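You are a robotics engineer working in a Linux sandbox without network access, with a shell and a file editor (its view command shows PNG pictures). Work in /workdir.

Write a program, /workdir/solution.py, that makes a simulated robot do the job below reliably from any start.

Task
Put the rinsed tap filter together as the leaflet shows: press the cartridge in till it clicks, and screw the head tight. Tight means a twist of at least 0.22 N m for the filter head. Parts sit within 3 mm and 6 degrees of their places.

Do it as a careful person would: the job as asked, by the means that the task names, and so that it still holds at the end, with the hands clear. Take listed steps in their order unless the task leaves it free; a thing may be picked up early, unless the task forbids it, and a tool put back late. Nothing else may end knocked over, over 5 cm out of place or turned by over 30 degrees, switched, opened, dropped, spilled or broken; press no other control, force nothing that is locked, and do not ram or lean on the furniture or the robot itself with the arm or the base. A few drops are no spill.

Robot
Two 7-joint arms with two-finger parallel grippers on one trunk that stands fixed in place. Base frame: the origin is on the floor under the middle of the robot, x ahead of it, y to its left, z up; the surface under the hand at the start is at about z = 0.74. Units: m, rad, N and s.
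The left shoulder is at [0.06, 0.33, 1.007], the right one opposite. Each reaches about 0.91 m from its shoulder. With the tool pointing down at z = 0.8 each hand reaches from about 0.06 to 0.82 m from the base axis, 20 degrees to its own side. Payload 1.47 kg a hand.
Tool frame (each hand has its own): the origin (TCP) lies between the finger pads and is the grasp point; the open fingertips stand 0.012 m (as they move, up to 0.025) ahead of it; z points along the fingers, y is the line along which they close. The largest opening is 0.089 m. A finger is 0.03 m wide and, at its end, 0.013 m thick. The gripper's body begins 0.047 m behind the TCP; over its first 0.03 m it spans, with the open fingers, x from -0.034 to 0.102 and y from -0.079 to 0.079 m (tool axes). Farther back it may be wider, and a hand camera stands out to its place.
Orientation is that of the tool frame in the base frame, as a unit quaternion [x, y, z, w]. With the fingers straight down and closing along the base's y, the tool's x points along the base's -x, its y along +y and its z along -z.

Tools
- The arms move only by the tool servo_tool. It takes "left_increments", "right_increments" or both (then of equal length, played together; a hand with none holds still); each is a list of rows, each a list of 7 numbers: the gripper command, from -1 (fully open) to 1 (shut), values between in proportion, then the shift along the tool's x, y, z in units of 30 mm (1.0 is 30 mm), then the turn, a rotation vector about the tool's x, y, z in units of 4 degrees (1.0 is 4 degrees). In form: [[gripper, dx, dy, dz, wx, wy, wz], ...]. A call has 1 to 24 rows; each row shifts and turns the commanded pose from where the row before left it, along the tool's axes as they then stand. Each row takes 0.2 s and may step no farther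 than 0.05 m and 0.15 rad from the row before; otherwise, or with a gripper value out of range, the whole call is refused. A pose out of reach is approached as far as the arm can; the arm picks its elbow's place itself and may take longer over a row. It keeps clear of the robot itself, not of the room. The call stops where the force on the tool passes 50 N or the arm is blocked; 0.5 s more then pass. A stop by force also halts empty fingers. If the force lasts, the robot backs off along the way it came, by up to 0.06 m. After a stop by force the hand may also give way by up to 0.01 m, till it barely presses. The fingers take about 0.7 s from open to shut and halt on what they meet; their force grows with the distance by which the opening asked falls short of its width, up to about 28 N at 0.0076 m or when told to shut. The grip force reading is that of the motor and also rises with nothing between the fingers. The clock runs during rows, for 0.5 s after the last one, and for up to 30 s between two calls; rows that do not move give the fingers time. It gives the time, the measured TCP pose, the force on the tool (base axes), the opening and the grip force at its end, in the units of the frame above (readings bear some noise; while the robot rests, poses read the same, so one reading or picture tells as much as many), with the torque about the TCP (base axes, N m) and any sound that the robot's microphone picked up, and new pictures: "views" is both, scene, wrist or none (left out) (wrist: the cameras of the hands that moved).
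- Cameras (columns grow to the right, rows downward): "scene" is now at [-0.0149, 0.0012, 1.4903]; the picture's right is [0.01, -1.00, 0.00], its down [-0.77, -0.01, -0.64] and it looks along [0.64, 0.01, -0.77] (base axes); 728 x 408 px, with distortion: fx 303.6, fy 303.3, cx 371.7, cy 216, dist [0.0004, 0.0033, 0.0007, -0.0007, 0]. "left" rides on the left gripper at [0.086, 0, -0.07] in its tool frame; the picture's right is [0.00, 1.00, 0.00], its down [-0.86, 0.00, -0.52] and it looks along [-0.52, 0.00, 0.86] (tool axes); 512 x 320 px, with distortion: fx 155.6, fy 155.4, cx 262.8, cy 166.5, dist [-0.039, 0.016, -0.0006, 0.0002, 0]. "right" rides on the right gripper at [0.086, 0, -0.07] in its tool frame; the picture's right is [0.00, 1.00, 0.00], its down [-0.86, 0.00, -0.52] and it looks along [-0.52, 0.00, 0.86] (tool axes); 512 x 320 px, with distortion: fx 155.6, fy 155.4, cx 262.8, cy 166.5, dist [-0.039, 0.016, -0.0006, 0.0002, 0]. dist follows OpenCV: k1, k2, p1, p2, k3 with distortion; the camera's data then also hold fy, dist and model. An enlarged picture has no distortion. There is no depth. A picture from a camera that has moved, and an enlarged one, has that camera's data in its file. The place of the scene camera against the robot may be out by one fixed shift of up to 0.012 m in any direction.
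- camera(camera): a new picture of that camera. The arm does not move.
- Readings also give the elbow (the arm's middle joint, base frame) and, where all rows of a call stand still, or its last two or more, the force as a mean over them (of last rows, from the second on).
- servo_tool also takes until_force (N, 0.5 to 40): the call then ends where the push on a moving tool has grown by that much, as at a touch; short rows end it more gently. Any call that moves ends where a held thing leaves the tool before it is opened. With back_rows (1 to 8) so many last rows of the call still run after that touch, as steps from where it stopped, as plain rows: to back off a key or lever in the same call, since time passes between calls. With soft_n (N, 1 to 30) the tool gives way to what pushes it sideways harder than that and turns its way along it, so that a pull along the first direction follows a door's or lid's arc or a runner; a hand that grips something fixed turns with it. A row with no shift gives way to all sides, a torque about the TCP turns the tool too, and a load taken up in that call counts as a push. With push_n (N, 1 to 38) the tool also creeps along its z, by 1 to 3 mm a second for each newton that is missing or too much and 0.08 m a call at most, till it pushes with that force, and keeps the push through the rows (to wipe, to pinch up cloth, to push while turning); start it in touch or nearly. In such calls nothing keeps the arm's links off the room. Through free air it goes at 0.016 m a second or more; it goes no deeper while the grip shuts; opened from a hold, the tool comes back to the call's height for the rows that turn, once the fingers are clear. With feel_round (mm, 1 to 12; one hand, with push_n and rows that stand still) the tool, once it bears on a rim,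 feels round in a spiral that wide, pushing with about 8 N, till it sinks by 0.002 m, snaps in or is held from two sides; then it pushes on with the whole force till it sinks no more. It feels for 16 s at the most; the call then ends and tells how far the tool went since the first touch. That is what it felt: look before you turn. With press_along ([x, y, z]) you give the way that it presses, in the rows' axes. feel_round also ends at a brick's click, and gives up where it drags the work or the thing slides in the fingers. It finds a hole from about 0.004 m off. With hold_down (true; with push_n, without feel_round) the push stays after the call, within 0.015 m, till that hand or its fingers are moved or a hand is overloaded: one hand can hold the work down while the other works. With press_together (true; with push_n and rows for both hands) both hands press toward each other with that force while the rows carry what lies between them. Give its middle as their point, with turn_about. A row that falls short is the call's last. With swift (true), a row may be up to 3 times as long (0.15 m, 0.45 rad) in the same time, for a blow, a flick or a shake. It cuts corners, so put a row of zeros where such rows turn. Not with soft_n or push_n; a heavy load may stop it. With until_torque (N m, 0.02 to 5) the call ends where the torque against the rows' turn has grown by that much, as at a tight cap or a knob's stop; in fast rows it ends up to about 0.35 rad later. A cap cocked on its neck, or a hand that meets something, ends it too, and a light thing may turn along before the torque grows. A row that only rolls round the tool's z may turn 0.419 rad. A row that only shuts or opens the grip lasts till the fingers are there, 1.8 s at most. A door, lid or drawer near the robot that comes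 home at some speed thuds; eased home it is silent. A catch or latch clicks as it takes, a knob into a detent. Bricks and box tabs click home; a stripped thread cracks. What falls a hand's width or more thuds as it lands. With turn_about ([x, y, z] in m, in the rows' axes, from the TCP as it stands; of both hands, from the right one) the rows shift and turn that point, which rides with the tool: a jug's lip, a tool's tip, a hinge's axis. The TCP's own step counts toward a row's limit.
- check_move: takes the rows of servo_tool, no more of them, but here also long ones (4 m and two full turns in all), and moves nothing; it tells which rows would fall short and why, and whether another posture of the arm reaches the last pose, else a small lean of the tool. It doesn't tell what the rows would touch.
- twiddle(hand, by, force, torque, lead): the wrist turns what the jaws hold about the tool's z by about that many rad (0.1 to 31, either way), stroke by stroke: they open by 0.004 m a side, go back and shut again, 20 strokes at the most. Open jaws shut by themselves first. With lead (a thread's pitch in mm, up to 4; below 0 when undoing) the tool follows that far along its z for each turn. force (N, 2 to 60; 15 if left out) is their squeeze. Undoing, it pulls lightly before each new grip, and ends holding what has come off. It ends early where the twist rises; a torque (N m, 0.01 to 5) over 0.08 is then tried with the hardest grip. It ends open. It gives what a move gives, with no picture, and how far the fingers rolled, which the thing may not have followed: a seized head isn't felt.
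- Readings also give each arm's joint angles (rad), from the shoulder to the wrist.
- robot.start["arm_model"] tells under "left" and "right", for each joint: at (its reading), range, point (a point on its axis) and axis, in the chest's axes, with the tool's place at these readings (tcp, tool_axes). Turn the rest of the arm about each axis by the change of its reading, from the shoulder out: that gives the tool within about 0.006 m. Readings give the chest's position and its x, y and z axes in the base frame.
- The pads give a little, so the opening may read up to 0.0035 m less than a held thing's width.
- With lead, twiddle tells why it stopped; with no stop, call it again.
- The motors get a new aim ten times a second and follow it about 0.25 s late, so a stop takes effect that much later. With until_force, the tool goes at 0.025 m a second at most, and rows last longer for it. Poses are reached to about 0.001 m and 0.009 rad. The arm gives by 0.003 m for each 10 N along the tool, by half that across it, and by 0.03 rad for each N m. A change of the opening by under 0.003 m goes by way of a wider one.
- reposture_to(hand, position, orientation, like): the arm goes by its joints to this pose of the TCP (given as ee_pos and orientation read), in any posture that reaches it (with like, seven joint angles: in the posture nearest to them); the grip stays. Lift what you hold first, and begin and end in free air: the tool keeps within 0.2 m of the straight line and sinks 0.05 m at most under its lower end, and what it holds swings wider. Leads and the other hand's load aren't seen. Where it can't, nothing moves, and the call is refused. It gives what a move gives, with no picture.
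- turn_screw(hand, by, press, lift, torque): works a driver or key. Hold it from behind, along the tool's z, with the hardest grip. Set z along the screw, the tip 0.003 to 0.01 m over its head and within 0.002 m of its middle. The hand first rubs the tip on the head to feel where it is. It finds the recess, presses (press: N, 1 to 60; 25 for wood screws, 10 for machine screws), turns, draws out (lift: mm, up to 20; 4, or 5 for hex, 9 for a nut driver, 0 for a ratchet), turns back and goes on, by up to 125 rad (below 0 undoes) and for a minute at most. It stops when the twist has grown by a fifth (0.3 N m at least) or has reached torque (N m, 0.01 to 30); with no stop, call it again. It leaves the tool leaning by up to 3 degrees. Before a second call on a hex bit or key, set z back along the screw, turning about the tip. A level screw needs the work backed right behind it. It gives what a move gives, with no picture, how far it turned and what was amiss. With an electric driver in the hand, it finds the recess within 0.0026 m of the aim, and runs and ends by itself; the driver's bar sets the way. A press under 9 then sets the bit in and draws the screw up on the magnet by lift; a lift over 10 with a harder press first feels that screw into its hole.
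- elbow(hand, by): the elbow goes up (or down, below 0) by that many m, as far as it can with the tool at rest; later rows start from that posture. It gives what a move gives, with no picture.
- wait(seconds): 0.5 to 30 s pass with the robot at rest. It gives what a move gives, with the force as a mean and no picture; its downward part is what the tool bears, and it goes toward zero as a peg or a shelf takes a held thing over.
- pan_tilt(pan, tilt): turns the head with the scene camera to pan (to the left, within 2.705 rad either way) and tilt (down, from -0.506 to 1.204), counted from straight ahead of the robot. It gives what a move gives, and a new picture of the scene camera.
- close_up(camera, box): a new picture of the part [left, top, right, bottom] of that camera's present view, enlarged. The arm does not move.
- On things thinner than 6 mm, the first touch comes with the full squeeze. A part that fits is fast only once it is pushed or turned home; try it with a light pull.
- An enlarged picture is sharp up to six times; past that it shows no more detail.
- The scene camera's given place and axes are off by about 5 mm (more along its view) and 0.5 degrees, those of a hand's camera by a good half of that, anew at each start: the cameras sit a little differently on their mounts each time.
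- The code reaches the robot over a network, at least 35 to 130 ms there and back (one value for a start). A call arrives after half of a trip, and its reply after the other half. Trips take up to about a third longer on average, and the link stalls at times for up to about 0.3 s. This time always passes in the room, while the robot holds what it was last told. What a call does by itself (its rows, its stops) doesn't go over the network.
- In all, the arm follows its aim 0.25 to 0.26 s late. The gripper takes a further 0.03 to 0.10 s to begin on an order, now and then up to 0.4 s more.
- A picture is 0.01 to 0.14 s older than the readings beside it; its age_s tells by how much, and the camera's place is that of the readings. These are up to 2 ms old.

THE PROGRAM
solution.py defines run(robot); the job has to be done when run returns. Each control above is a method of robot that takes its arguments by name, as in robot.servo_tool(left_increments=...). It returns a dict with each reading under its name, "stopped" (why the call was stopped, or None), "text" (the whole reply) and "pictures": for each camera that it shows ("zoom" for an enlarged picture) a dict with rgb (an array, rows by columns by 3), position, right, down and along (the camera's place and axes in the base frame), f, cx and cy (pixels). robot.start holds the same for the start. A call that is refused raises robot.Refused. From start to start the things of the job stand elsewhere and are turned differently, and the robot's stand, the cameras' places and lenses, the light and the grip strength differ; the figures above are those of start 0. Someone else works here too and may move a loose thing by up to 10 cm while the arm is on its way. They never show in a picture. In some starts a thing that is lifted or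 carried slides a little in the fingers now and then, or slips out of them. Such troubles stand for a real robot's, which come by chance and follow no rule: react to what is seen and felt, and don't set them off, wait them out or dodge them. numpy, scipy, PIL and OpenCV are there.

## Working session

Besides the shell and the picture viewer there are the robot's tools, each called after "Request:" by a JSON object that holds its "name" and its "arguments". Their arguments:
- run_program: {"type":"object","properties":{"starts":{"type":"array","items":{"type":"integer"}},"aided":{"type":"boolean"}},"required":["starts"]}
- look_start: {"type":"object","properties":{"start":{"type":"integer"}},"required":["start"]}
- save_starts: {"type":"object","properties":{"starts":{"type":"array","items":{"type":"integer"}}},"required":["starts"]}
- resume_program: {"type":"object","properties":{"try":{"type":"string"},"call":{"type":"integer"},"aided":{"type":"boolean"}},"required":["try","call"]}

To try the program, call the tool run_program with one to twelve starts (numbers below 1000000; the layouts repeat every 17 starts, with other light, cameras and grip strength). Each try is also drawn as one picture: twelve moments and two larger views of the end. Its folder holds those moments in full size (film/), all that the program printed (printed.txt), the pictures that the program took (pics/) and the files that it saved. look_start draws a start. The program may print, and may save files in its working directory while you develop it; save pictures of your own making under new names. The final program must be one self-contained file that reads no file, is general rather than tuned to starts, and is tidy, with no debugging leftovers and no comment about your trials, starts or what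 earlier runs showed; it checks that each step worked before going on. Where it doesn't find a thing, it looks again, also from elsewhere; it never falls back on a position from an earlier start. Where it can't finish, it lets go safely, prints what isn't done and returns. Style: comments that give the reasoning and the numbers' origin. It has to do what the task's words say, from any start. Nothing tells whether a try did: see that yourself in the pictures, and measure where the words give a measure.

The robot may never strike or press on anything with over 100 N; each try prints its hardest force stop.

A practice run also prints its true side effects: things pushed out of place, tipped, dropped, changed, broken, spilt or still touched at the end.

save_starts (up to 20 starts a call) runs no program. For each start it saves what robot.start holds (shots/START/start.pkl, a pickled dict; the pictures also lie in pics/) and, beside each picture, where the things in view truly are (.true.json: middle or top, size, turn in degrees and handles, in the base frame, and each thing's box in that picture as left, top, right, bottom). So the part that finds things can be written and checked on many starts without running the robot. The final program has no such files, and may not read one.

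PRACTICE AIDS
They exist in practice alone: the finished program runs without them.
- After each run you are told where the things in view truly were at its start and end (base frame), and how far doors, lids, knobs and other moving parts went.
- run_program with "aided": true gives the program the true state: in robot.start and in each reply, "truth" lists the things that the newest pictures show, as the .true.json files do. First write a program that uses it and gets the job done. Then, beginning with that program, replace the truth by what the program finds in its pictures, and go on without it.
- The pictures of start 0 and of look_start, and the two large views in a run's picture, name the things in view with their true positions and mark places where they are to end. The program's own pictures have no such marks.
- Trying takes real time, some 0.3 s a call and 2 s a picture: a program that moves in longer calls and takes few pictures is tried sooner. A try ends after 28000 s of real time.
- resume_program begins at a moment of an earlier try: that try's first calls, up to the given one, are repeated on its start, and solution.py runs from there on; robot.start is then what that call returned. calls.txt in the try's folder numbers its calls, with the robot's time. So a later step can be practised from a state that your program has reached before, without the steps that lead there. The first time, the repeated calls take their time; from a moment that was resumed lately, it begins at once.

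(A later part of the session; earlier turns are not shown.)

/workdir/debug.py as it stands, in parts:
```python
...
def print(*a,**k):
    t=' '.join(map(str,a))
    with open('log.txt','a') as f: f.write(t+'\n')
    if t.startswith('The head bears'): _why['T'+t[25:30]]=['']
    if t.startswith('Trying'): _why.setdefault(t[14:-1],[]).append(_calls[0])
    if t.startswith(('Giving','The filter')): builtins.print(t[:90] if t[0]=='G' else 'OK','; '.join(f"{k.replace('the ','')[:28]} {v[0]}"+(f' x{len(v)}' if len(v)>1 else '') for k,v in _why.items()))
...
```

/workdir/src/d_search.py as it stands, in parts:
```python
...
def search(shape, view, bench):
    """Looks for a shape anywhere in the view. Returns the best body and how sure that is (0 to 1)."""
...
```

```bash
cd /workdir; python3 - <<'E'
import glob,re,collections
import numpy as np
H=collections.defaultdict(list)
for f in sorted(glob.glob('runs/0[345]*/log.txt')):
    if '055_' in f: continue
    for l in open(f):
        m=re.search(r'INSPECT.*rise ([-\d.]+) square \w+ (cartridge|sleeve).*top off \[(.*?)\]',l)
        if m and float(m[1])<8: H[m[2]].append(round(float(np.hypot(*map(float,m[3].split()))),1))
for k,v in H.items(): print(k,len(v),np.percentile(v,[50,90]),sorted(v)[-6:])
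E
grep -h "INSPECT" runs/055_start2{78,80}/log.txt | grep -o "top off.*"
```

```text
cartridge 98 [0.85 2.03] [2.5, 2.8, 3.1, 5.5, 8.7, 8.9]
sleeve 93 [0.9 1.3] [1.3, 1.4, 1.5, 1.6, 1.6, 1.7]
top off [3.1 0.9]
top off [3.5 3.4]
```

```bash
cd /workdir && ls && ls src && wc -l src/*.py && cat src/g_job.py
```

```text
G.pkl
__pycache__
askew.py
base.py
build.sh
cont.py
debug.py
dev.py
dims.py
dims2.py
drop.sh
drops.py
ed.py
final_v1.py
mont.py
off.py
offcart.py
p12.py
p13.py
p14.py
p15.py
p16.py
p17.py
p18.py
pfr.py
pics
probe1.py
probe10.py
probe11.py
probe2.py
probe3.py
probe4.py
probe5.py
probe6.py
probe7.py
probe8.py
probe9.py
regrasp.py
resume.py
ringdrop.py
runs
shots
solution.py
src
src_bak1
src_bak2
start0
t1.py
t10.py
t11.py
t12.py
t13.py
t14.py
t15.py
t2.py
t3.py
t4.py
t5.py
t6.py
t7.py
t8.py
t9.py
util.py
a_geometry.py
b_shapes.py
c_vision.py
d_search.py
e_arm.py
f_plan.py
g_job.py
  128 src/a_geometry.py
  138 src/b_shapes.py
  193 src/c_vision.py
  223 src/d_search.py
  199 src/e_arm.py
  283 src/f_plan.py
  448 src/g_job.py
 1612 total
# ---------------------------------------------------------------- the job

PARTS = (CARTRIDGE, SLEEVE, RING, HEAD)     # in the leaflet's order
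SURE = 0.5          # a part counts as seen when half of its outline and colour is where it should be
TOUCH = 4           # N; well over the force readings' noise of 1 N
LIGHT = 2           # N; more would tilt the ring in the fingers
# The stages of a part's way down, in mm over its seat. Each ends 4 or 5 mm short of the next edge
# that it could land on: the spigot (cartridge), the cartridge's shoulder (sleeve), the bowl's rim.
CHECKPOINTS = {CARTRIDGE: (18,), SLEEVE: (78, 62, -2), RING: (18, -2), HEAD: (15,)}
THREAD = 6 * MM     # the head rests this high over its seat before it is turned
ENGAGED = 8 * MM    # any lower, a part is past all edges, and the catch (4.5 mm) or the thread may hold it
PITCH = 2           # mm, measured
TIGHT = 0.22        # N m, given


class Job:
    def __init__(self, robot):
        self.link = Link(robot)
        self.arms = [Arm(self.link, 'right'), Arm(self.link, 'left')]
        self.bench = self.planner = None
        self.scene_tint, self.scene_shift, self.whole_scene = np.ones(3), np.zeros(3), None
        self.setbacks = 0               # how many there have been in a row
        self.catches = 0                # how often the present part has landed on an edge
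        self.misfits = 0                # how often it has failed to go in from the present grasp
        self.fast = {SLEEVE, RING}      # the parts that need no pressing or turning (any more)

    # ---- moving about

    def reposture(self, arm):
        pose = arm.parking
        self.link.call('reposture_to', hand=arm.side, position=pose[:3, 3].tolist(),
                       orientation=Rotation.from_matrix(pose[:3, :3]).as_quat().tolist(),
                       like=arm.chain.solve(pose[None])[0][0].tolist())

    def park(self, arm):
        pose = arm.parking
        if np.linalg.norm(arm.pose[:3, 3] - pose[:3, 3]) > 0.02:
            arm.move(*self.planner.route(arm, pose))
            if np.abs(arm.read('joint angles') - arm.chain.solve(pose[None])[0][0]).max() > 0.5:
                self.reposture(arm)     # the servo has let the elbow wander

    def travel(self, arm, pose):
        for other in self.arms:
            if other is not arm:
                self.park(other)
        arm.move(*self.planner.route(arm, pose))

    # ---- looking

    def scene(self, left=0.0):
        """An enlarged view of the table from the robot's head, 0.8 m wide and that far to the left."""
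        region = grid([0.3, 0.9], [left - 0.4, left + 0.4], [TABLE, TABLE + 0.1])
        view = View(self.link.close_up('scene', self.whole_scene, region), self.scene_tint)
        view.eye += self.scene_shift
        return view

    def find_bench(self):
        """Finds the plate, the bowl and the leaflet, turning the head if need be."""
        for pan in (0, 0.35, -0.35):
            self.whole_scene = View(self.link.call('pan_tilt', pan=pan, tilt=0.9)['pictures']['scene'])
            # The cameras have colour casts. The table fills most of the picture, and its red is
            # 0.8 of that of a grey as bright in green and blue; the grey plate is better still.
            table = self.whole_scene.colour_at(grid(np.linspace(0.4, 0.8, 20), np.linspace(-0.45, 0.45, 40), [TABLE]))
            self.scene_tint = table / table[1] / (0.8, 1, 1)
            bench = Bench(self.scene())
            if bench.sure > 0.25:
                grey = self.whole_scene.colour_at(bench.plate_points())
                self.scene_tint = grey / grey[1]
                self.bench, self.planner = bench, Planner(bench, self.arms)
                return
        raise GiveUp('the plate with the bowl, or the leaflet, is not to be seen')

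    def spot(self, view, shape):
        """Looks for a loose part in a view, first where it was last. Notes it and tells if it is there."""
        bench, blockers = self.bench, view.blockers
        view.blockers = blockers + bench.bodies([shape])
        last = bench.parts.get(shape)
        body, sure = confirm(view, last) if last else (None, 0)
        if sure < SURE + 0.1:
            body, sure = search(shape, view, bench)
        view.blockers = blockers
        if sure > SURE:
            bench.parts[shape] = body if bench.is_on_bowl(body) else bench.rested(body, view.eye)
        return sure > SURE

    def survey(self):
        """Looks for all loose parts from the robot's head; returns those that are seen."""
        for arm in self.arms:
            self.park(arm)
        view = self.scene()
        seen = [shape for shape in PARTS if shape not in self.bench.fitted and self.spot(view, shape)]
        if RING in seen and self.bench.rails is None:
            for _ in range(3):      # each moves the other a little
                self.bench.put_rails_under(self.bench.parts[RING])
                self.bench.parts[RING] = self.bench.rested(self.bench.parts[RING], view.eye)
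        return seen

    def locate(self, shape):
        """Finds a part from the head, also toward the table's ends, where it may have rolled. If that
        fails, or has led to nothing twice, the hands' cameras look: at that place, round the bowl,
        and where the parked arms hide the table."""
        seen = shape in self.survey() or any(self.spot(self.scene(left), shape) for left in (0.4, -0.4))
        if seen and self.setbacks < 2:
            return
        offsets = (0, 0), (0.12, -0.1), (-0.1, -0.2), (0, -0.45), (0.12, 0.1), (-0.1, 0.2), (0, 0.45)
        places = [(self.bench.parts[shape].middle, 0.11)] if seen else []
        for point, radius in places + [(self.bench.bowl.foot + (*offset, 0), 0.25) for offset in offsets]:
            arm = min(self.arms, key=lambda a: np.linalg.norm(a.chain.shoulder - point))
            with contextlib.suppress(Setback):
                arm.grip(WIDEST)
                self.travel(arm, self.planner.viewpoint(arm, point, 60 * (self.setbacks % 3 - 1), 0.25))
                if self.spot(arm.look(point, radius), shape):
                    return
        if not seen:
            raise GiveUp(f'the {shape.name} is nowhere to be seen')

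    def calibrate(self, arm):
        """Measures the bowl from five sides. That also shows how the camera sits on the hand, and
        is done by each arm for itself, since their readings differ by a millimetre or two."""
        bowl, views = self.bench.bowl, []
        for roll, distance, aside in ((-130, 0.2, 0), (-60, 0.21, 20), (0, 0.28, 0), (60, 0.21, -20), (130, 0.2, 0)):
            self.travel(arm, self.planner.viewpoint(arm, bowl.at(0.04), roll, distance, aside))
            view = arm.look(bowl.middle, 0.06 if views else 0.08)
            view.blockers += list(self.bench.parts.values())
            if not views:
                shifts = grid(*[np.arange(-30, 31, 2) * MM] * 2, [0])
                bowl = bowl.shifted(shifts[np.argmax(likeness(view, bowl, shifts))])
            views.append(view)
        grey = np.median([view.colour_at(self.bench.plate_points()) for view in views], axis=0)
        bowl, quality, error = fit(bowl, views, (8, 6, 4, 3, 1.5, 1), ((10 * MM, 10 * MM, 2 * MM), 0.001), mount=True)
        if quality < 0.5:
            raise Setback('the bowl is not where it seemed to be')
        arm.bowl, arm.mount_error, arm.tint = Body(BOWL, bowl.foot), error, grey / grey[1]

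    def examine(self, arm, body):
        """A close look at a part that should be near the given place. Returns it, or None."""
        shape = body.shape
        view = arm.look(body.middle, 0.07)
        view.blockers += self.bench.bodies([shape])
        near = np.arange(-12, 13, 3) * MM
        ends = [body, body.reversed()] if not shape.two_way and abs(body.axis[2]) < 0.7 else [body]
        seen, sure = best_of(view, [(end, grid(near, near, near[::2])) for end in ends])
        if sure < SURE + 0.1:
            seen, sure = max((seen, sure), search(shape, view, self.bench), key=lambda f: f[1])
        return seen if sure > SURE else None

    def check_hold(self, arm):
        """Measures how the part sits in the fingers, and tells whether it could. Between flat pads
        it can only slide along them and pivot about the line of closing."""
        view = arm.look(arm.held.moved(arm.pose).middle, 0.055)
        pose = arm.pose     # only now is the arm at rest
        expected = arm.held.moved(pose)
        body, sure = confirm(view, expected)
        if sure < SURE + 0.25:
            shifts = grid(np.arange(-15, 16, 3) * MM, [0], np.arange(-15, 25, 3) * MM) @ pose[:3, :3].T
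            grip = pose[:3, 3] + pose[:3, 2] * (fingertip(arm.opening) - 5 * MM)
            pivots = rot(np.radians(np.arange(-90, 91, 10))[:, None] * pose[:3, 1])
            other, other_sure = best_of(view, [(expected.moved(about(grip, turn)), shifts) for turn in pivots])
            if other_sure > max(sure, SURE + 0.1):
                body, sure = other, other_sure
        if sure > SURE:
            arm.held = in_hand(body, pose)
        return sure > SURE

    def inspect(self, arm, shape):
        """Measures a part that is on the filter, from two sides since one picture is vague in
        depth. Returns how high its top stands over its place, and whether it is square on."""
        bench, home = self.bench, Body(shape, arm.bowl.at(SEAT[shape]))
        last, views = bench.parts.pop(shape), []
        top = Body(shape, last.middle - UP * shape.length / 2).at(shape.length)
        # What hangs to one side is looked at from that side.
        out, side = top - arm.chain.shoulder, top - home.foot
        bearing = math.atan2(np.cross(out, side)[2], out[:2] @ side[:2]) if np.hypot(*side[:2]) > 8 * MM else 0
        for roll in (50, -50):
            self.travel(arm, self.planner.viewpoint(arm, top, math.degrees(bearing) + roll, 0.18))
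            views.append(arm.look(top - 0.01 * UP, 0.05))
            views[-1].blockers += bench.bodies()
        near = np.arange(-4, 5, 2) * MM
        guesses = [(body, grid(near, near, near)) for body in (last, *bench.on_bowl(shape))]
        fits = [fit(body, views, (4, 2.5, 1.5, 1), trust=(4 * MM, 0.1))[:2]
                for body, _ in (best_of(view, guesses, 2) for view in views) if body]
        body, quality = max(fits, key=lambda f: f[1], default=(None, 0))
        if quality < SURE:
            raise Setback(f'the {shape.name} is not on the filter')
        if shape.two_way and body.axis @ (body.middle - bench.bowl.foot) < 0:
            body = body.reversed()
        bench.parts[shape] = body
        # The long parts are held upright by the bowl, which hides too much of them to judge by.
        aside = np.linalg.norm((body.at(shape.length) - home.foot)[:2])
        square = aside < 6 * MM and angle(body.axis, UP) < 15 if shape.length > BOWL.length else (
            aside < 3 * MM and angle(body.axis, UP) < 5)
        return (body.at(shape.length) - home.at(shape.length))[2], square

    # ---- handling

    def approach(self, arm, grasp):
        """Brings the open fingers from just above a part down round it, by feel."""
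        arm.move(backed(grasp, HOVER - 0.01), pace=0.3)
        if arm.feel(backed(grasp, 3 * MM), TOUCH):
            raise Setback('the fingers met something on their way down')
        arm.settle(backed(grasp, 3 * MM), 0.7 * MM)
        arm.feel(grasp, TOUCH)

    def take(self, shape):
        """Grips a part, after a last look from just above it: it may have been moved meanwhile.
        Returns the arm."""
        bench = self.bench
        for _ in range(3):
            body = bench.parts[shape]
            arm, grasp = self.planner.grasp(body)
            width = width_of(in_hand(body, grasp))
            arm.grip(width + SPARE)
            self.travel(arm, backed(grasp, HOVER))
            seen = body if bench.is_on_bowl(body) else self.examine(arm, body)
            if seen is None:
                raise Setback(f'the {shape.name} is not where it was')
            seen = bench.parts[shape] = seen.reversed() if shape.two_way and seen.axis @ body.axis < 0 else seen
            grasp = body.onto(seen) @ grasp
            without = [shape, BOWL] if bench.is_on_bowl(seen) else [shape]
            # The grasp follows a small change of place; a large one calls for a new plan.
            if (np.linalg.norm(seen.middle - body.middle) < 0.02 and angle(seen.axis, body.axis) < 15
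                    and np.isfinite(self.planner.rate(arm, grasp[None], width, without)[0])):
                break
        else:
            raise Setback(f'the {shape.name} is not to be pinned down')
        self.planner.failed.append(grasp)      # till it proves good
        self.approach(arm, grasp)
        if shape is RING:
            # The nearly shut fingers go on till they are 2.5 mm past it or touch what it lies on.
            # Then they shut by stages, to half their force: a hard pinch makes it ride up and tilt.
            arm.grip(width + 5 * MM)
            arm.feel(backed(grasp, -2.5 * MM - TIPS_AT[RING]), LIGHT)
            for squeeze in (-1.7, 1.6, 5):
                arm.grip(width - squeeze * MM)
        else:
            arm.grip(0)
        if abs(arm.opening - width + 1 * MM) > 3 * MM:      # the pads give a little
            raise Setback(f'the fingers missed the {shape.name}')
        arm.held, self.planner.failed, self.misfits = in_hand(seen, arm.pose), [], 0
        return arm

    def lift(self, arm):
        """Lifts the part just taken. One that is askew round the filter is first set level, by raising
        its low side; otherwise it would wedge and carry the bowl along. Past 30 degrees it only leans."""
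        pose, body = arm.pose, arm.held.moved(arm.pose)
        on_bowl = self.bench.is_on_bowl(body)
        if on_bowl and angle(body.axis, UP) < 30:
            high_side = body.foot + body.shape.radius * body.frame[:3, 0]
            pose = about(high_side, swing(body.axis, UP)) @ pose
            arm.move(pose, pace=0.15)
        arm.move(shifted(pose, (self.bench.clear_of_filter(body.shape) if on_bowl else 0.04) * UP), pace=0.5)

    def let_go(self, arm):
        """Opens the fingers round the part, notes where it is left, and backs off."""
        self.bench.parts[arm.held.shape] = arm.held.moved(arm.pose)
        arm.release(arm.opening + SPARE)
        arm.move(backed(arm.pose, HOVER), pace=0.5)

    def set_down(self, arm, pose):
        """Sets the held part on the bench, by feel; 'pose' has it there."""
        if arm.feel(shifted(pose, -3 * MM * UP), LIGHT) and arm.pose[2, 3] > pose[2, 3] + 8 * MM:
            arm.move(shifted(pose, 0.04 * UP), pace=0.5)
            raise Setback(f'the {arm.held.shape.name} met something on its way down')
        self.let_go(arm)

    def put_aside(self, arm):
        """Gets rid of the held part without a drop, even if it is not known how it hangs."""
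        _, pose = self.planner.delivery(arm, 'leave')
        self.travel(arm, shifted(pose, 0.04 * UP))
        arm.feel(shifted(pose, -0.02 * UP), LIGHT)
        self.let_go(arm)

    def lower(self, arm, pose, height):
        """Lowers the held part, by feel, to a height over its seat; 'pose' has it home. The parts have
        about 1 mm of play and the arm is no steadier than that, so one may land on an edge. It is
        then raised and tried again, each time a little further round a spiral. Tells whether it got there."""
        for _ in range(4):
            aim = shifted(pose, 0.3 * MM * math.sqrt(self.catches) * rot(2.4 * self.catches * UP)[:, 0])
            arm.settle(shifted(aim, (arm.pose[2, 3] - aim[2, 3]) * UP), 0.35 * MM, arm.held.foot)
            if not arm.feel(shifted(aim, height * UP), LIGHT) or arm.pose[2, 3] - pose[2, 3] < ENGAGED:
                return True
            self.catches += 1
            arm.move(shifted(arm.pose, 4 * MM * UP))
        return False

    def insert(self, arm, pose):
        """Puts the held part onto the filter; 'pose' has it home."""
        shape = arm.held.shape
        if not all(self.lower(arm, pose, height * MM) for height in CHECKPOINTS[shape]):
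            self.misfits += 1
            arm.move(shifted(pose, self.bench.clear_of_filter(shape) * UP), pace=0.3)
            raise Setback(f'the {shape.name} caught on its way in')
        if shape in (CARTRIDGE, HEAD):
            # The catch and the thread hold from the first touch, which the hand's height does not tell
            # from a landing on an edge. Raising the part now could bring the loose bowl along.
            arm.settle(shifted(pose, CHECKPOINTS[shape][-1] * MM * UP), 0.35 * MM, arm.held.foot)
            arm.feel(pose, LIGHT)
        if shape is CARTRIDGE:
            self.click_in(arm)
        if shape is HEAD:       # if it is on the rim, it feels its way round till it sinks
            arm.press(8, feel_round=3, press_along=(-UP @ arm.pose[:3, :3]).tolist())
        self.let_go(arm)

    def click_in(self, arm):
        """Presses the held cartridge till it clicks. That takes about 12 N, so with no click at
        25 N it was in already, or is not over its spigot: the look afterwards tells which."""
        if any('snap' in arm.press(force) for force in (15, 20, 25)):
            print('The cartridge has clicked in.')
        self.fast.add(CARTRIDGE)

    def deliver(self, arm):
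        """Fits the held part or, if the grasp is not right for that or has failed three times, sets it
        down for a better one. It may slide on the way, so it is measured anew just over the place."""
        for _ in range(4):
            purpose, pose = self.planner.delivery(arm, 'fit' if self.misfits < 3 else 'stand')
            before = arm.held
            height = self.bench.clear_of_filter(before.shape) if purpose == 'fit' else 0.04
            self.travel(arm, shifted(pose, height * UP))
            if not self.check_hold(arm):
                break
            if np.linalg.norm(arm.held.middle - before.middle) < 5 * MM and angle(arm.held.axis, before.axis) < 6:
                return (self.insert if purpose == 'fit' else self.set_down)(arm, pose @ arm.held.onto(before))
        self.put_aside(arm)

    def screw(self, arm, rise):
        """Turns the head down from that height over its seat, and tries whether it is tight. The twists
        asked are well over the one needed, since the wrist's readings stray by 0.05 N m."""
        wide = 2 * HEAD.radius + SPARE
        head = Body(HEAD, arm.bowl.at(SEAT[HEAD] + rise))
        score, grasp = self.planner.best(arm, grasps(head, 0, TIPS_AT[HEAD], 0), 2 * HEAD.radius, [HEAD, BOWL])
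        if not np.isfinite(score):
            raise Setback('there is no room to turn the head')
        arm.grip(wide)
        self.travel(arm, backed(grasp, HOVER))
        self.approach(arm, grasp)
        for _ in range(2):      # a call lasts for nearly three turns, and the thread has a little more
            if self.link.call('twiddle', hand=arm.side, by=20, force=15, torque=1.6 * TIGHT, lead=PITCH)['stopped']:
                break
        # The proof, from a fresh grasp. A torque stop takes the load off, so the hand turns by plain
        # steps, each worth about 0.1 N m on a tight head, and reads the twist at rest.
        arm.grip(wide)
        grasp = shifted(grasp, -rise * UP)
        arm.move(grasp)
        arm.settle(grasp, 0.7 * MM)
        arm.grip(0)
        for _ in range(20):
            arm.servo([(0, 0, 0, 0, 0, 0.015), np.zeros(6)])
            twist = arm.read('moment')[2]
            if twist > 1.4 * TIGHT:
                print(f'The head bears a twist of {twist:.2f} N m.')
                self.fast.add(HEAD)
                break
        arm.grip(wide)
        arm.move(backed(arm.pose, HOVER), pace=0.5)

    def recover(self):
        """After a setback: an empty hand that is low down opens and backs off."""
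        for arm in self.arms:
            if arm.held is None and arm.pose[2, 3] < self.bench.table + 0.15:
                arm.grip(max(arm.asked, arm.opening + SPARE))
                arm.follow([backed(arm.pose, 0.05)], 0.5)

    def advance(self, shape):
        """Does the next thing that a part needs, wherever it is. Tells whether it is home."""
        bench = self.bench
        arm = next((a for a in self.arms if a.held), None)
        if arm is None:
            if shape not in bench.parts or not bench.is_on_bowl(bench.parts[shape]):
                self.locate(shape)
            if bench.is_on_bowl(bench.parts[shape]):
                arm = min(self.planner.fitters(), key=lambda a: np.linalg.norm(a.pose[:3, 3] - bench.bowl.foot))
                rise, square = self.inspect(arm, shape)
                if square and rise < 2.5 * MM and shape in self.fast:       # the task allows 3 mm
                    return True
                # A part that may have caught hold is never lifted: the loose bowl would come along.
                if shape is HEAD and (rise < ENGAGED or square and rise < 2 * THREAD):
                    self.screw(arm, rise)
                    return False
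                if shape is CARTRIDGE and rise < ENGAGED:
                    arm = self.take(shape)
                    self.click_in(arm)
                    self.let_go(arm)
                    return False
            arm = self.take(shape)
            self.lift(arm)
        self.deliver(arm)
        return False

    def persist(self, step, *arguments, attempts=3):
        """Repeats a step, through any setbacks, till it tells that it is done."""
        for _ in range(attempts):
            try:
                done, self.setbacks = step(*arguments), 0
                if done:
                    return True
            except (Setback, ValueError) as why:    # the latter: numerics on a picture with nothing in it
                self.setbacks += 1
                print(f'Trying again: {why}.')
                with contextlib.suppress(Setback):
                    self.recover()
        return False

    def prepare(self):
        """Clears the view, finds the things, and measures the bowl with each hand."""
        for arm in self.arms:
            self.reposture(arm)
        self.scene_shift = np.zeros(3)
        self.find_bench()
        self.survey()
        for arm in self.arms:
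            self.calibrate(arm)
            if arm is self.arms[0]:
                self.scene_shift = self.bench.anchor(arm.bowl)
                self.bench.rails = None
        return True

    def assemble(self):
        for shape in PARTS[len(self.bench.fitted):]:
            self.catches = 0
            # Two rounds do for a part that stands, four for one that lies; the rest is for mishaps.
            if not self.persist(self.advance, shape, attempts=16):
                raise GiveUp(f'the {shape.name} would not go on')
            self.bench.fitted.append(shape)
            del self.bench.parts[shape]

    def withdraw(self, arm):
        """Leaves a hand empty and clear of the work."""
        if arm.held is not None:
            self.put_aside(arm)
        self.park(arm)
        return True

    def run(self):
        try:
            if not self.persist(self.prepare):
                raise GiveUp('the bowl could not be measured')
            self.assemble()
            print('The filter is together, with the cartridge pressed home and the head tight.')
        except GiveUp as why:
            left = [shape.name for shape in PARTS if not self.bench or shape not in self.bench.fitted]
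            print(f'Giving up: {why}. Not fitted: {", ".join(left)}.')
        if self.bench:
            for arm in self.arms:
                self.persist(self.withdraw, arm)


def run(robot):
    Job(robot).run()
```

```bash
cd /workdir && cat build.sh offcart.py ed.py
```

```text
#!/bin/bash
cd /workdir
python3 - "$1" <<'PY'
import glob,sys
s='\n\n'.join(open(f).read() for f in sorted(glob.glob('src/[a-z]_*.py')))
open('solution.py','w').write(s if sys.argv[1]=='final' else s+open('debug.py').read())
PY
python3 -m py_compile solution.py && wc -l solution.py

# ======== harness: the cartridge's first insertion is aimed wrongly (too low a seat / off its spigot); stop after it
_n=[0]; _ins=Job.insert
def _bad(self,arm,pose):
    if arm.held.shape is CARTRIDGE and not _n[0]:
        _n[0]=1; k=int(abs(arm.mount_error).sum()*1e7)%2
        off=np.array([0,0,-0.006]) if k else np.array([0.0025,0.002,0])
        print(_t(),'BAD',off*1000); _why['bad%d'%k]=['']
        pose=shifted(pose,off)
    return _ins(self,arm,pose)
Job.insert=_bad
_adv=Job.advance
def _a(self,shape):
    if shape is SLEEVE: raise GiveUp('test over')
    return _adv(self,shape)
Job.advance=_a
def sub(p,*pairs):
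    s=open(p).read()
    for a,b in zip(pairs[::2],pairs[1::2]):
        assert s.count(a)==1,(p,a,s.count(a)); s=s.replace(a,b)
    open(p,'w').write(s)
def between(p,a,b,new):
    s=open(p).read(); i=s.index(a); j=s.index(b,i) if b else len(s)
    open(p,'w').write(s[:i]+new+s[j:])
```

```bash
cd /workdir && cat src/a_geometry.py src/b_shapes.py src/e_arm.py
```

```text
"""Puts the tap filter together in the leaflet's order: cartridge (pressed till it clicks), sleeve,
sealing ring, head (screwed tight).

All five parts are bodies of revolution. They are found by their colours and measured by fitting
their outlines to the pictures: roughly from the robot's head, then to about a millimetre from the
hand. Each round of work starts from what is seen: a part that lies is stood up, one that stands is
fitted, one that is on the filter is measured and, if need be, pressed, turned or taken off again.
So a part that has been moved or has slipped is simply the subject of the next round.

Units are m, rad and N, in the base frame, unless a comment says otherwise.
"""
import contextlib
import functools
import itertools
import math

import cv2
import numpy as np
from scipy.spatial.transform import Rotation

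MM = 0.001
UP = np.array([0.0, 0.0, 1.0])


class Setback(Exception):
    """A step went wrong in a way that a new look and a new attempt may mend."""


class GiveUp(Exception):
    """The job cannot be finished."""


# ---------------------------------------------------------------- geometry
# Poses are 4 x 4 matrices; most helpers also take stacks of their arguments.

def unit(v):
    v = np.asarray(v, float)
    return v / np.linalg.norm(v, axis=-1, keepdims=True)


def rot(vector):
    return Rotation.from_rotvec(vector).as_matrix()


def rotvec(matrix):
    return Rotation.from_matrix(matrix).as_rotvec()


def angle(a, b):
    """Angle between two unit vectors, in degrees."""
    return math.degrees(math.acos(float(np.clip(np.dot(a, b), -1, 1))))


def swing(a, b):
    """The shortest rotation that takes the unit vector a to b."""
    across = np.cross(a, b)
    size = np.linalg.norm(across)
    return rot(across / size * math.atan2(size, np.dot(a, b))) if size > 1e-9 else np.eye(3)


def frame_of(axis, toward=None):
    """Axes (as columns) whose z is the given axis and whose x leans to 'toward'."""
    if toward is None or np.linalg.norm(np.cross(axis, toward)) < 1e-6:
        toward = np.eye(3)[np.argmin(np.abs(axis))]
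    y = unit(np.cross(axis, toward))
    return np.column_stack([np.cross(y, axis), y, axis])


def pose_of(axes=np.eye(3), origin=(0, 0, 0)):
    pose = np.zeros(np.broadcast_shapes(np.shape(axes)[:-2], np.shape(origin)[:-1]) + (4, 4))
    pose[..., :3, :3], pose[..., :3, 3], pose[..., 3, 3] = axes, origin, 1
    return pose


def about(point, turn):
    """The motion that turns about a point."""
    return pose_of(turn, point - turn @ point)


def shifted(pose, shift):
    return pose_of(pose[..., :3, :3], pose[..., :3, 3] + shift)


def carried(pose, points):
    return points @ np.swapaxes(pose[..., :3, :3], -1, -2) + pose[..., None, :3, 3]


def grid(*ranges):
    """All combinations of the given values, one to a row."""
    return np.stack(np.meshgrid(*ranges, indexing='ij'), axis=-1).reshape(-1, len(ranges)).astype(float)


def ramp(x, low, high):
    return np.clip((x - low) / (high - low), 0, 1)


def outside(over):
    """Signed distance to a solid, from how far a point is beyond each pair of its faces."""
    return np.linalg.norm(np.maximum(over, 0), axis=-1) + np.minimum(over.max(axis=-1), 0)


SPINS = pose_of(rot(np.radians(np.arange(0, 360, 15))[:, None] * UP))      # all round the z axis


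class Box:
    """A box between two corners, given in the frame of a pose."""

    def __init__(self, low, high, pose=pose_of()):
        self.low, self.high, self.pose = np.minimum(low, high), np.maximum(low, high), pose

    def local(self, points):
        return (points - self.pose[:3, 3]) @ self.pose[:3, :3]

    def gap(self, points):
        local = self.local(points)
        return outside(np.maximum(self.low - local, local - self.high))

    def distance(self, eye, rays):
        """How far each ray runs before it meets the box."""
        ends = (np.array([self.low, self.high]) - self.local(eye))[:, None] / (rays @ self.pose[:3, :3] + 1e-12)
        enter, leave = ends.min(axis=0).max(axis=1), ends.max(axis=0).min(axis=1)
        return np.where((enter < leave) & (enter > 0), enter, np.inf)

    def skin(self, spacing):
        """Points on its faces; the spacing may differ from axis to axis."""
        counts = np.ceil((self.high - self.low) / spacing).astype(int) + 1
        points = grid(*map(np.linspace, self.low, self.high, counts))
        return carried(self.pose, points[np.any((points == self.low) | (points == self.high), axis=1)])
# ---------------------------------------------------------------- the parts

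class Shape:
    """A body of revolution. The outline runs round its half section, counter-clockwise:
    (radius, height over the foot, colour of the stretch that begins there), in mm."""

    def __init__(self, name, colour, outline, two_way=False):
        self.name, self.colour, self.two_way = name, colour, two_way
        self.corners = np.array([c[:2] for c in outline]) * MM
        self.next = np.roll(self.corners, -1, axis=0)
        self.colours = np.array([c[2] for c in outline] + ['air'])
        self.radius, self.length = self.corners.max(axis=0)
        run = unit(self.next - self.corners)
        self.normals = np.column_stack([run[:, 1], -run[:, 0]])

    def hit(self, eye, rays):
        """Distance and colour at which each unit ray first meets the shape (its own axes)."""
        # A stretch is the cone  n_r * r + n_z * z = k; squared, that is quadratic along a ray.
        n_r, n_z = self.normals.T
        k = (self.normals * self.corners).sum(axis=1) - n_z * eye[2]
        dz = rays[:, 2:] * n_z
        a = n_r ** 2 * (rays[:, :2] ** 2).sum(axis=1, keepdims=True) - dz ** 2
        b = n_r ** 2 * (rays[:, :2] @ eye[:2])[:, None] + k * dz
        c = n_r ** 2 * (eye[:2] @ eye[:2]) - k ** 2
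        flat = np.abs(n_r) < 1e-9
        run = self.next - self.corners
        best = np.full(a.shape, np.inf)
        with np.errstate(all='ignore'):
            root = np.where(flat, 0, np.sqrt(b * b - a * c))
            for t in ((-b - root) / a, (-b + root) / a):
                r = np.hypot(eye[0] + t * rays[:, :1], eye[1] + t * rays[:, 1:2]) - self.corners[:, 0]
                z = eye[2] + t * rays[:, 2:] - self.corners[:, 1]
                share = (r * run[:, 0] + z * run[:, 1]) / (run ** 2).sum(axis=1)
                met = (t > 0) & (share >= 0) & (share <= 1) & (np.abs(r * n_r + z * n_z) < 1e-6)
                best = np.where(met & (t < best), t, best)
        distance = best.min(axis=1)
        return distance, self.colours[np.where(np.isfinite(distance), best.argmin(axis=1), -1)]

    def contours(self, eye, spacing):
        """Points and tangents of the corner circles and side outlines that an eye in the x-z
        plane can see."""
        points, tangents = [], []
        outward = unit(self.normals + np.roll(self.normals, 1, axis=0))
        lift = 0.03 * MM    # off the surface, so that a point does not hide itself
        for (r, z), end, normal, out in zip(self.corners, self.next, self.normals, outward):
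            if r > 0:
                turn = np.linspace(0, 2 * np.pi, int(2 * np.pi * r / spacing) + 4, endpoint=False)
                cos, sin = np.cos(turn), np.sin(turn)
                r1, z1 = (r, z) + lift * out
                points.append(np.column_stack([r1 * cos, r1 * sin, z1 + 0 * cos]))
                tangents.append(np.column_stack([-sin, cos, 0 * cos]))
            if normal[0] > 0.1:
                cos = (r + normal[1] / normal[0] * (z - eye[2])) / max(eye[0], 1e-9)
                if abs(cos) < 1:
                    run = end - (r, z)
                    count = int(np.hypot(*run) / spacing) + 1
                    line = (r, z) + lift * normal + (np.arange(count)[:, None] + 0.5) / count * run
                    for sin in (math.sqrt(1 - cos ** 2), -math.sqrt(1 - cos ** 2)):
                        spread = np.array([[cos, sin, 0], [0, 0, 1]])
                        points.append(line @ spread)
                        tangents.append(np.tile(unit(run @ spread), (count, 1)))
        points, tangents = np.vstack(points), np.vstack(tangents)
        reach = np.linalg.norm(points - eye, axis=1)
        seen = self.hit(eye, (points - eye) / reach[:, None])[0] > reach
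        return points[seen], tangents[seen]


# Outlines as measured in close-ups. 'mixed' surfaces (the sleeve's ribs and gauze, the bowl's
# hexagon, dark bores) have no colour to rely on.
BOWL = Shape('bowl', 'white', [
    (0, 0, 'mixed'), (31, 0, 'mixed'), (31, 12, 'mixed'), (27, 12.1, 'mixed'), (27, 18, 'bright'),
    (27, 50, 'bright'), (23.3, 50, 'bright'), (23.3, 64, 'bright'), (20.4, 64, 'shade'), (20.4, 6, 'shade'),
    (0, 6, 'shade')])
CARTRIDGE = Shape('cartridge', 'orange', [
    (0, 10, 'mixed'), (6.5, 10, 'blue'), (6.5, 0, 'blue'), (14.8, 0, 'blue'), (14.7, 10, 'orange'),
    (14.7, 66, 'blue'), (15, 70, 'blue'), (10, 75, 'blue'), (6.6, 75, 'blue'), (6.6, 83, 'blue'), (0, 83, 'mixed')])
SLEEVE = Shape('sleeve', 'green', [
    (16.2, 0, 'green'), (19.1, 0, 'green'), (19.1, 8, 'green'), (18.4, 8, 'mixed'), (18.4, 32, 'green'),
    (19.1, 32, 'green'), (19.1, 40, 'green'), (18.4, 40, 'mixed'), (18.4, 64, 'green'), (19.1, 64, 'green'),
    (19.1, 72, 'green'), (16.2, 72, 'green'), (16.2, 64, 'mixed'), (16.2, 8, 'green')], two_way=True)
RING = Shape('ring', 'red', [
    (24.3, 0, 'red'), (28.3, 0, 'red'), (28.3, 4, 'red'), (24.3, 4, 'red')], two_way=True)
HEAD = Shape('head', 'blue', [
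    (24, 0, 'blue'), (28, 0, 'blue'), (28.1, 33, 'blue'), (27.8, 37, 'blue'), (26.2, 40, 'blue'), (21, 42.3, 'blue'),
    (13.9, 42.3, 'black'), (13.9, 55, 'black'), (9, 55, 'black'), (9, 42, 'mixed'), (0, 42, 'mixed'), (0, 38, 'blue'),
    (24, 38, 'blue')])


class Body:
    """A shape at a place: the middle of its foot, and its axis from foot to top."""

    def __init__(self, shape, foot, axis=UP):
        self.shape, self.foot, self.axis = shape, np.array(foot, float), unit(axis)

    def at(self, height):
        return self.foot + height * self.axis

    @property
    def middle(self):
        return self.at(self.shape.length / 2)

    @property
    def frame(self):
        return pose_of(frame_of(self.axis, UP), self.foot)

    def moved(self, motion):
        return Body(self.shape, motion[:3, :3] @ self.foot + motion[:3, 3], motion[:3, :3] @ self.axis)

    def shifted(self, shift):
        return Body(self.shape, self.foot + shift, self.axis)

    def reversed(self):
        return Body(self.shape, self.at(self.shape.length), -self.axis)

    def onto(self, other):
        """The least motion that brings this body to the other's place."""
        return shifted(about(self.middle, swing(self.axis, other.axis)), other.middle - self.middle)

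    def skin(self):
        """Points on its corner circles and halfway between them."""
        r, z = np.vstack([self.shape.corners, (self.shape.corners + self.shape.next) / 2]).T
        turn = np.linspace(0, 2 * np.pi, 12, endpoint=False)[:, None]
        points = np.stack([r * np.cos(turn), r * np.sin(turn), z + 0 * turn], axis=-1)
        return carried(self.frame, points.reshape(-1, 3))

    def gap(self, points):
        """Signed distance to the cylinder round it."""
        offset = points - self.middle
        along = offset @ self.axis
        out = np.sqrt(np.maximum((offset ** 2).sum(axis=-1) - along ** 2, 0))
        return outside(np.stack([out - self.shape.radius, np.abs(along) - self.shape.length / 2], axis=-1))

    def hit(self, eye, rays):
        axes = frame_of(self.axis)
        return self.shape.hit((eye - self.foot) @ axes, rays @ axes)

    def distance(self, eye, rays):
        return self.hit(eye, rays)[0]
# ---------------------------------------------------------------- the arms

WIDEST = 0.089                                      # opening of the gripper
HANGING = frame_of(-UP, np.array([1.0, 0, 0]))      # tool down, camera ahead: the wrist in mid-range


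def fingertip(opening):
    """How far the fingertips stand ahead of the TCP. They swing on 55 mm links; the other two
    numbers make this meet the given 12 mm when open and 25 mm at most."""
    return math.sqrt(0.055 ** 2 - (opening / 2 - 0.008) ** 2) - 0.0295


@functools.lru_cache
def hand_shape(opening):
    """The hand as boxes in the tool's frame (from its given sizes and from pictures of it), and
    points on the fingers and on the rest."""
    tip, y = fingertip(opening) / MM, opening / 2 / MM
    corners = [((-15, s * y, tip - 8), (15, s * (y + 9), tip)) for s in (-1, 1)]                # fingertips
    corners += [((-15, s * y, tip - 42), (15, s * (y + 13), tip - 8)) for s in (-1, 1)]         # fingers
    corners += [((-18, s * y, -95), (18, s * (y + 37), tip - 42)) for s in (-1, 1)]             # their links
    corners += [((-36, -50, -140), (36, 50, -45)), ((-40, -40, -200), (40, 40, -140)),          # body, wrist
                ((36, -22, -125), (118, 22, -55)), ((-58, -25, -120), (-36, 25, -75))]          # camera, plug
    boxes = [Box(np.array(low) * MM, np.array(high) * MM) for low, high in corners]
    fine = np.array([15.1, 13.1, 4.1]) * MM     # close enough along a finger that no edge slips between
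    return boxes, np.vstack([b.skin(fine) for b in boxes[:4]]), np.vstack([b.skin(22 * MM) for b in boxes[4:]])


class Chain:
    """An arm's kinematics, for postures with the elbow straight up (third joint at zero). The
    robot solves its own; these tell beforehand what is in easy reach, and by which way."""

    def __init__(self, start, side, tool):
        model = start['arm_model'][side]
        chest = pose_of(np.array(start['chest axes']).T, start['chest position'])
        self.zero, self.tool = np.array(model['at']), tool
        self.points = carried(chest, np.array(model['point']))
        self.axes = unit(np.array(model['axis']) @ chest[:3, :3].T)
        self.shoulder = self.points[0]
        self.sense = np.sign(self.axes[0, 2])       # the left arm is a mirror image
        # Keep 0.45 rad from the joints' ends, where the servo starts to swing the elbow round, and
        # clear of the two singular postures: straight elbow (0.4) and straight wrist (0).
        self.low, self.high = (np.array(model['range']) + (0.45, -0.45)).T
        self.low[3], self.low[5] = 0.7, 0.25

    def forward(self, joints):
        """Tool poses, and the joints' points and axes, for rows of joint angles."""
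        motion, points, axes = pose_of(origin=np.zeros((len(joints), 3))), [], []
        for point, axis, change in zip(self.points, self.axes, (joints - self.zero).T):
            points.append(motion[:, :3, :3] @ point + motion[:, :3, 3])
            axes.append(motion[:, :3, :3] @ axis)
            motion = motion @ about(point, rot(change[:, None] * axis))
        return motion @ self.tool, np.stack(points, axis=1), np.stack(axes, axis=1)

    def solve(self, poses):
        """Joint angles for a stack of poses (damped least squares), and which poses they reach."""
        lever = 0.25    # weighs the tool's direction against its place: the wrist is that far back
        place, way = poses[:, :3, 3], poses[:, :3, 2]
        joints = np.tile([0, 0.3, 0, 1.5, 0, 1.2, 0], (len(poses), 1))
        joints[:, 0] = self.sense * np.arctan2(*(place - lever * way - self.shoulder).T[1::-1])
        free = [0, 1, 3, 4, 5]
        for _ in range(14):
            tool, points, axes = self.forward(joints)
            miss = np.hstack([place - tool[:, :3, 3], lever * (way - tool[:, :3, 2])])
            slope = np.concatenate([np.cross(axes, tool[:, None, :3, 3] - points),
                                    lever * np.cross(axes, tool[:, None, :3, 2])], axis=2)[:, free]
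            step = np.linalg.solve(slope @ np.swapaxes(slope, 1, 2) + 2e-4 * np.eye(5), slope @ miss[..., None])
            joints[:, free] += np.clip(step[..., 0], -0.4, 0.4)
            joints = np.clip(joints, self.low, self.high)
        # The last joint only rolls the tool.
        x = np.einsum('nij,ni->nj', self.forward(joints)[0][:, :3, :3], poses[:, :3, 0])
        joints[:, 6] = self.sense * np.arctan2(x[:, 1], x[:, 0])
        return joints, (np.linalg.norm(miss, axis=1) < 1 * MM) & (np.abs(joints[:, 6]) < self.high[6])


class Link:
    """The robot, with its newest readings."""

    def __init__(self, robot):
        self.robot, self.readings = robot, dict(robot.start)

    def call(self, control, **arguments):
        try:
            reply = getattr(self.robot, control)(**arguments)
        except self.robot.Refused as why:
            raise Setback(f'{control} was refused: {why}')
        self.readings.update(reply)
        return reply

    def close_up(self, camera, whole, points):
        """An enlarged picture that takes in the points; 'whole' is the camera's present view."""
        pixels = whole.pixel(points)
        low, high = pixels.min(axis=0), pixels.max(axis=0)
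        half = whole.size / 2 * np.clip(np.max((high - low) / whole.size), 1 / 6, 1)
        middle = np.clip((low + high) / 2, half, whole.size - half)
        box = [int(v) for v in (*(middle - half), *(middle + half))]
        return self.call('close_up', camera=camera, box=box)['pictures']['zoom']


class Arm:
    """One arm with its gripper and camera. Every move starts from the measured pose."""

    def __init__(self, link, side):
        self.link, self.side = link, side
        self.chain = Chain(link.readings, side, self.pose)
        self.lens = View(link.readings['pictures'][side])
        self.mount = np.linalg.inv(self.pose) @ pose_of(self.lens.axes, self.lens.eye)
        self.mount_error, self.tint = np.zeros(6), np.ones(3)
        self.bowl = None        # where this arm's own readings put the bowl
        self.held = None        # the part in the fingers, in the tool's frame
        self.asked = self.opening
        # Beside the work, out of the way of the other hand and of the head's camera.
        self.parking = pose_of(HANGING, (0.38, math.copysign(0.43, self.chain.shoulder[1]), 1.02))

    def read(self, name):
        return np.array(self.link.readings[f'{self.side}_{name}'])

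    @property
    def pose(self):
        return pose_of(Rotation.from_quat(self.read('orientation')).as_matrix(), self.read('ee_pos'))

    @property
    def opening(self):
        return float(np.clip(round(float(self.read('opening')), 3), 0, WIDEST))

    def servo(self, steps, **options):
        """Plays steps (shift in m and turn in rad, in the tool's axes) as rows in the servo's units."""
        rows = [[1 - 2 * self.asked / WIDEST, *(np.array(s[:3]) / 0.03), *(np.degrees(s[3:]) / 4)] for s in steps]
        reply = self.link.call('servo_tool', **{f'{self.side}_increments': np.array(rows).tolist()}, **options)
        if self.held is not None and self.opening < self.asked + 2 * MM:    # only empty fingers close that far
            name, self.held = self.held.shape.name, None
            raise Setback(f'the {name} slipped out of the fingers')
        return reply

    def follow(self, poses, pace=1.0, **options):
        """Moves through the poses, at pace 1 by 0.17 m and 0.65 rad a second, till it is stopped or
        falls short. Returns the last reply."""
        while True:
            stops = [self.pose]
            for pose in poses:
                last = stops[-1]
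                shift, turn = pose[:3, 3] - last[:3, 3], rotvec(last[:3, :3].T @ pose[:3, :3])
                count = max(1, math.ceil(max(np.linalg.norm(shift) / 0.035, np.linalg.norm(turn) / 0.13) / pace))
                shares = np.arange(1, count + 1)[:, None] / count
                stops += list(shifted(last @ pose_of(rot(shares * turn)), shares * shift))
            stops, poses = stops[:25], stops[25:]       # a call takes 24 rows
            steps = np.linalg.inv(stops[:-1]) @ stops[1:]
            reply = self.servo(np.hstack([steps[:, :3, 3], rotvec(steps[:, :3, :3])]), **options)
            if not poses or reply['stopped'] or not self.is_near(stops[-1]):
                return reply

    def is_near(self, pose):
        """Whether the tool is at a pose, to some ten times the servo's error."""
        miss = np.linalg.inv(pose) @ self.pose
        return np.linalg.norm(miss[:3, 3]) < 15 * MM and np.linalg.norm(rotvec(miss[:3, :3])) < 0.07

    def move(self, *poses, pace=1.0):
        """A move through free air, which has to arrive."""
        reply = self.follow(poses, pace)
        if reply['stopped'] or not self.is_near(poses[-1]):
            raise Setback(f'the {self.side} hand did not arrive ({reply["stopped"] or "out of reach"})')

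    def feel(self, pose, force):
        """A slow move that ends where the push grows by that force. Tells whether it did."""
        return bool(self.follow([pose], 0.15, until_force=force)['stopped'])

    def settle(self, pose, within, point=(0, 0, 0)):
        """Trims the servo's sideways error of about 1 mm, which the readings show, at a point of the
        tool's frame. A step is 0.7 of the error, so as not to overshoot; 0.01 rad is the servo's best."""
        for _ in range(5):
            step = np.linalg.inv(self.pose) @ pose
            miss, turn = carried(step, np.array([point]))[0] - point, rotvec(step[:3, :3])
            if np.linalg.norm(miss[:2]) < within and np.linalg.norm(turn[:2]) < 0.01:
                break
            self.servo([0.7 * np.hstack([step[:3, 3], turn])])

    def press(self, force, **options):
        """Pushes along the tool with that force for a moment, and returns what was heard. Then
        eases off, since under load the arm also bends sideways, by 2 mm or so."""
        replies = self.servo(np.zeros((8, 6)), push_n=force, **options), self.servo(np.zeros((6, 6)), push_n=1)
        return ' '.join(str(reply.get('heard') or '') for reply in replies)

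    def grip(self, opening):
        self.asked = float(np.clip(opening, 0, WIDEST))
        return self.servo(np.zeros((1, 6)))

    def release(self, opening):
        self.held = None
        self.grip(opening)

    def look(self, point, radius):
        """A picture from the hand's camera, enlarged on a point and that far round it."""
        self.link.call('wait', seconds=0.5)     # pictures lag, and the arm takes a moment to come to rest
        camera = self.pose @ self.mount
        self.lens.eye, self.lens.axes = camera[:3, 3], camera[:3, :3]
        across = frame_of(unit(point - self.lens.eye), camera[:3, 0])[:, :2].T
        picture = self.link.close_up(self.side, self.lens, point + radius * np.vstack([across, -across]))
        view = View(picture, self.tint).correct(self.mount_error)
        view.blockers = [Box(b.low - 0.5 * MM, b.high + 0.5 * MM, self.pose) for b in hand_shape(self.opening)[0][:6]]
        return view
```

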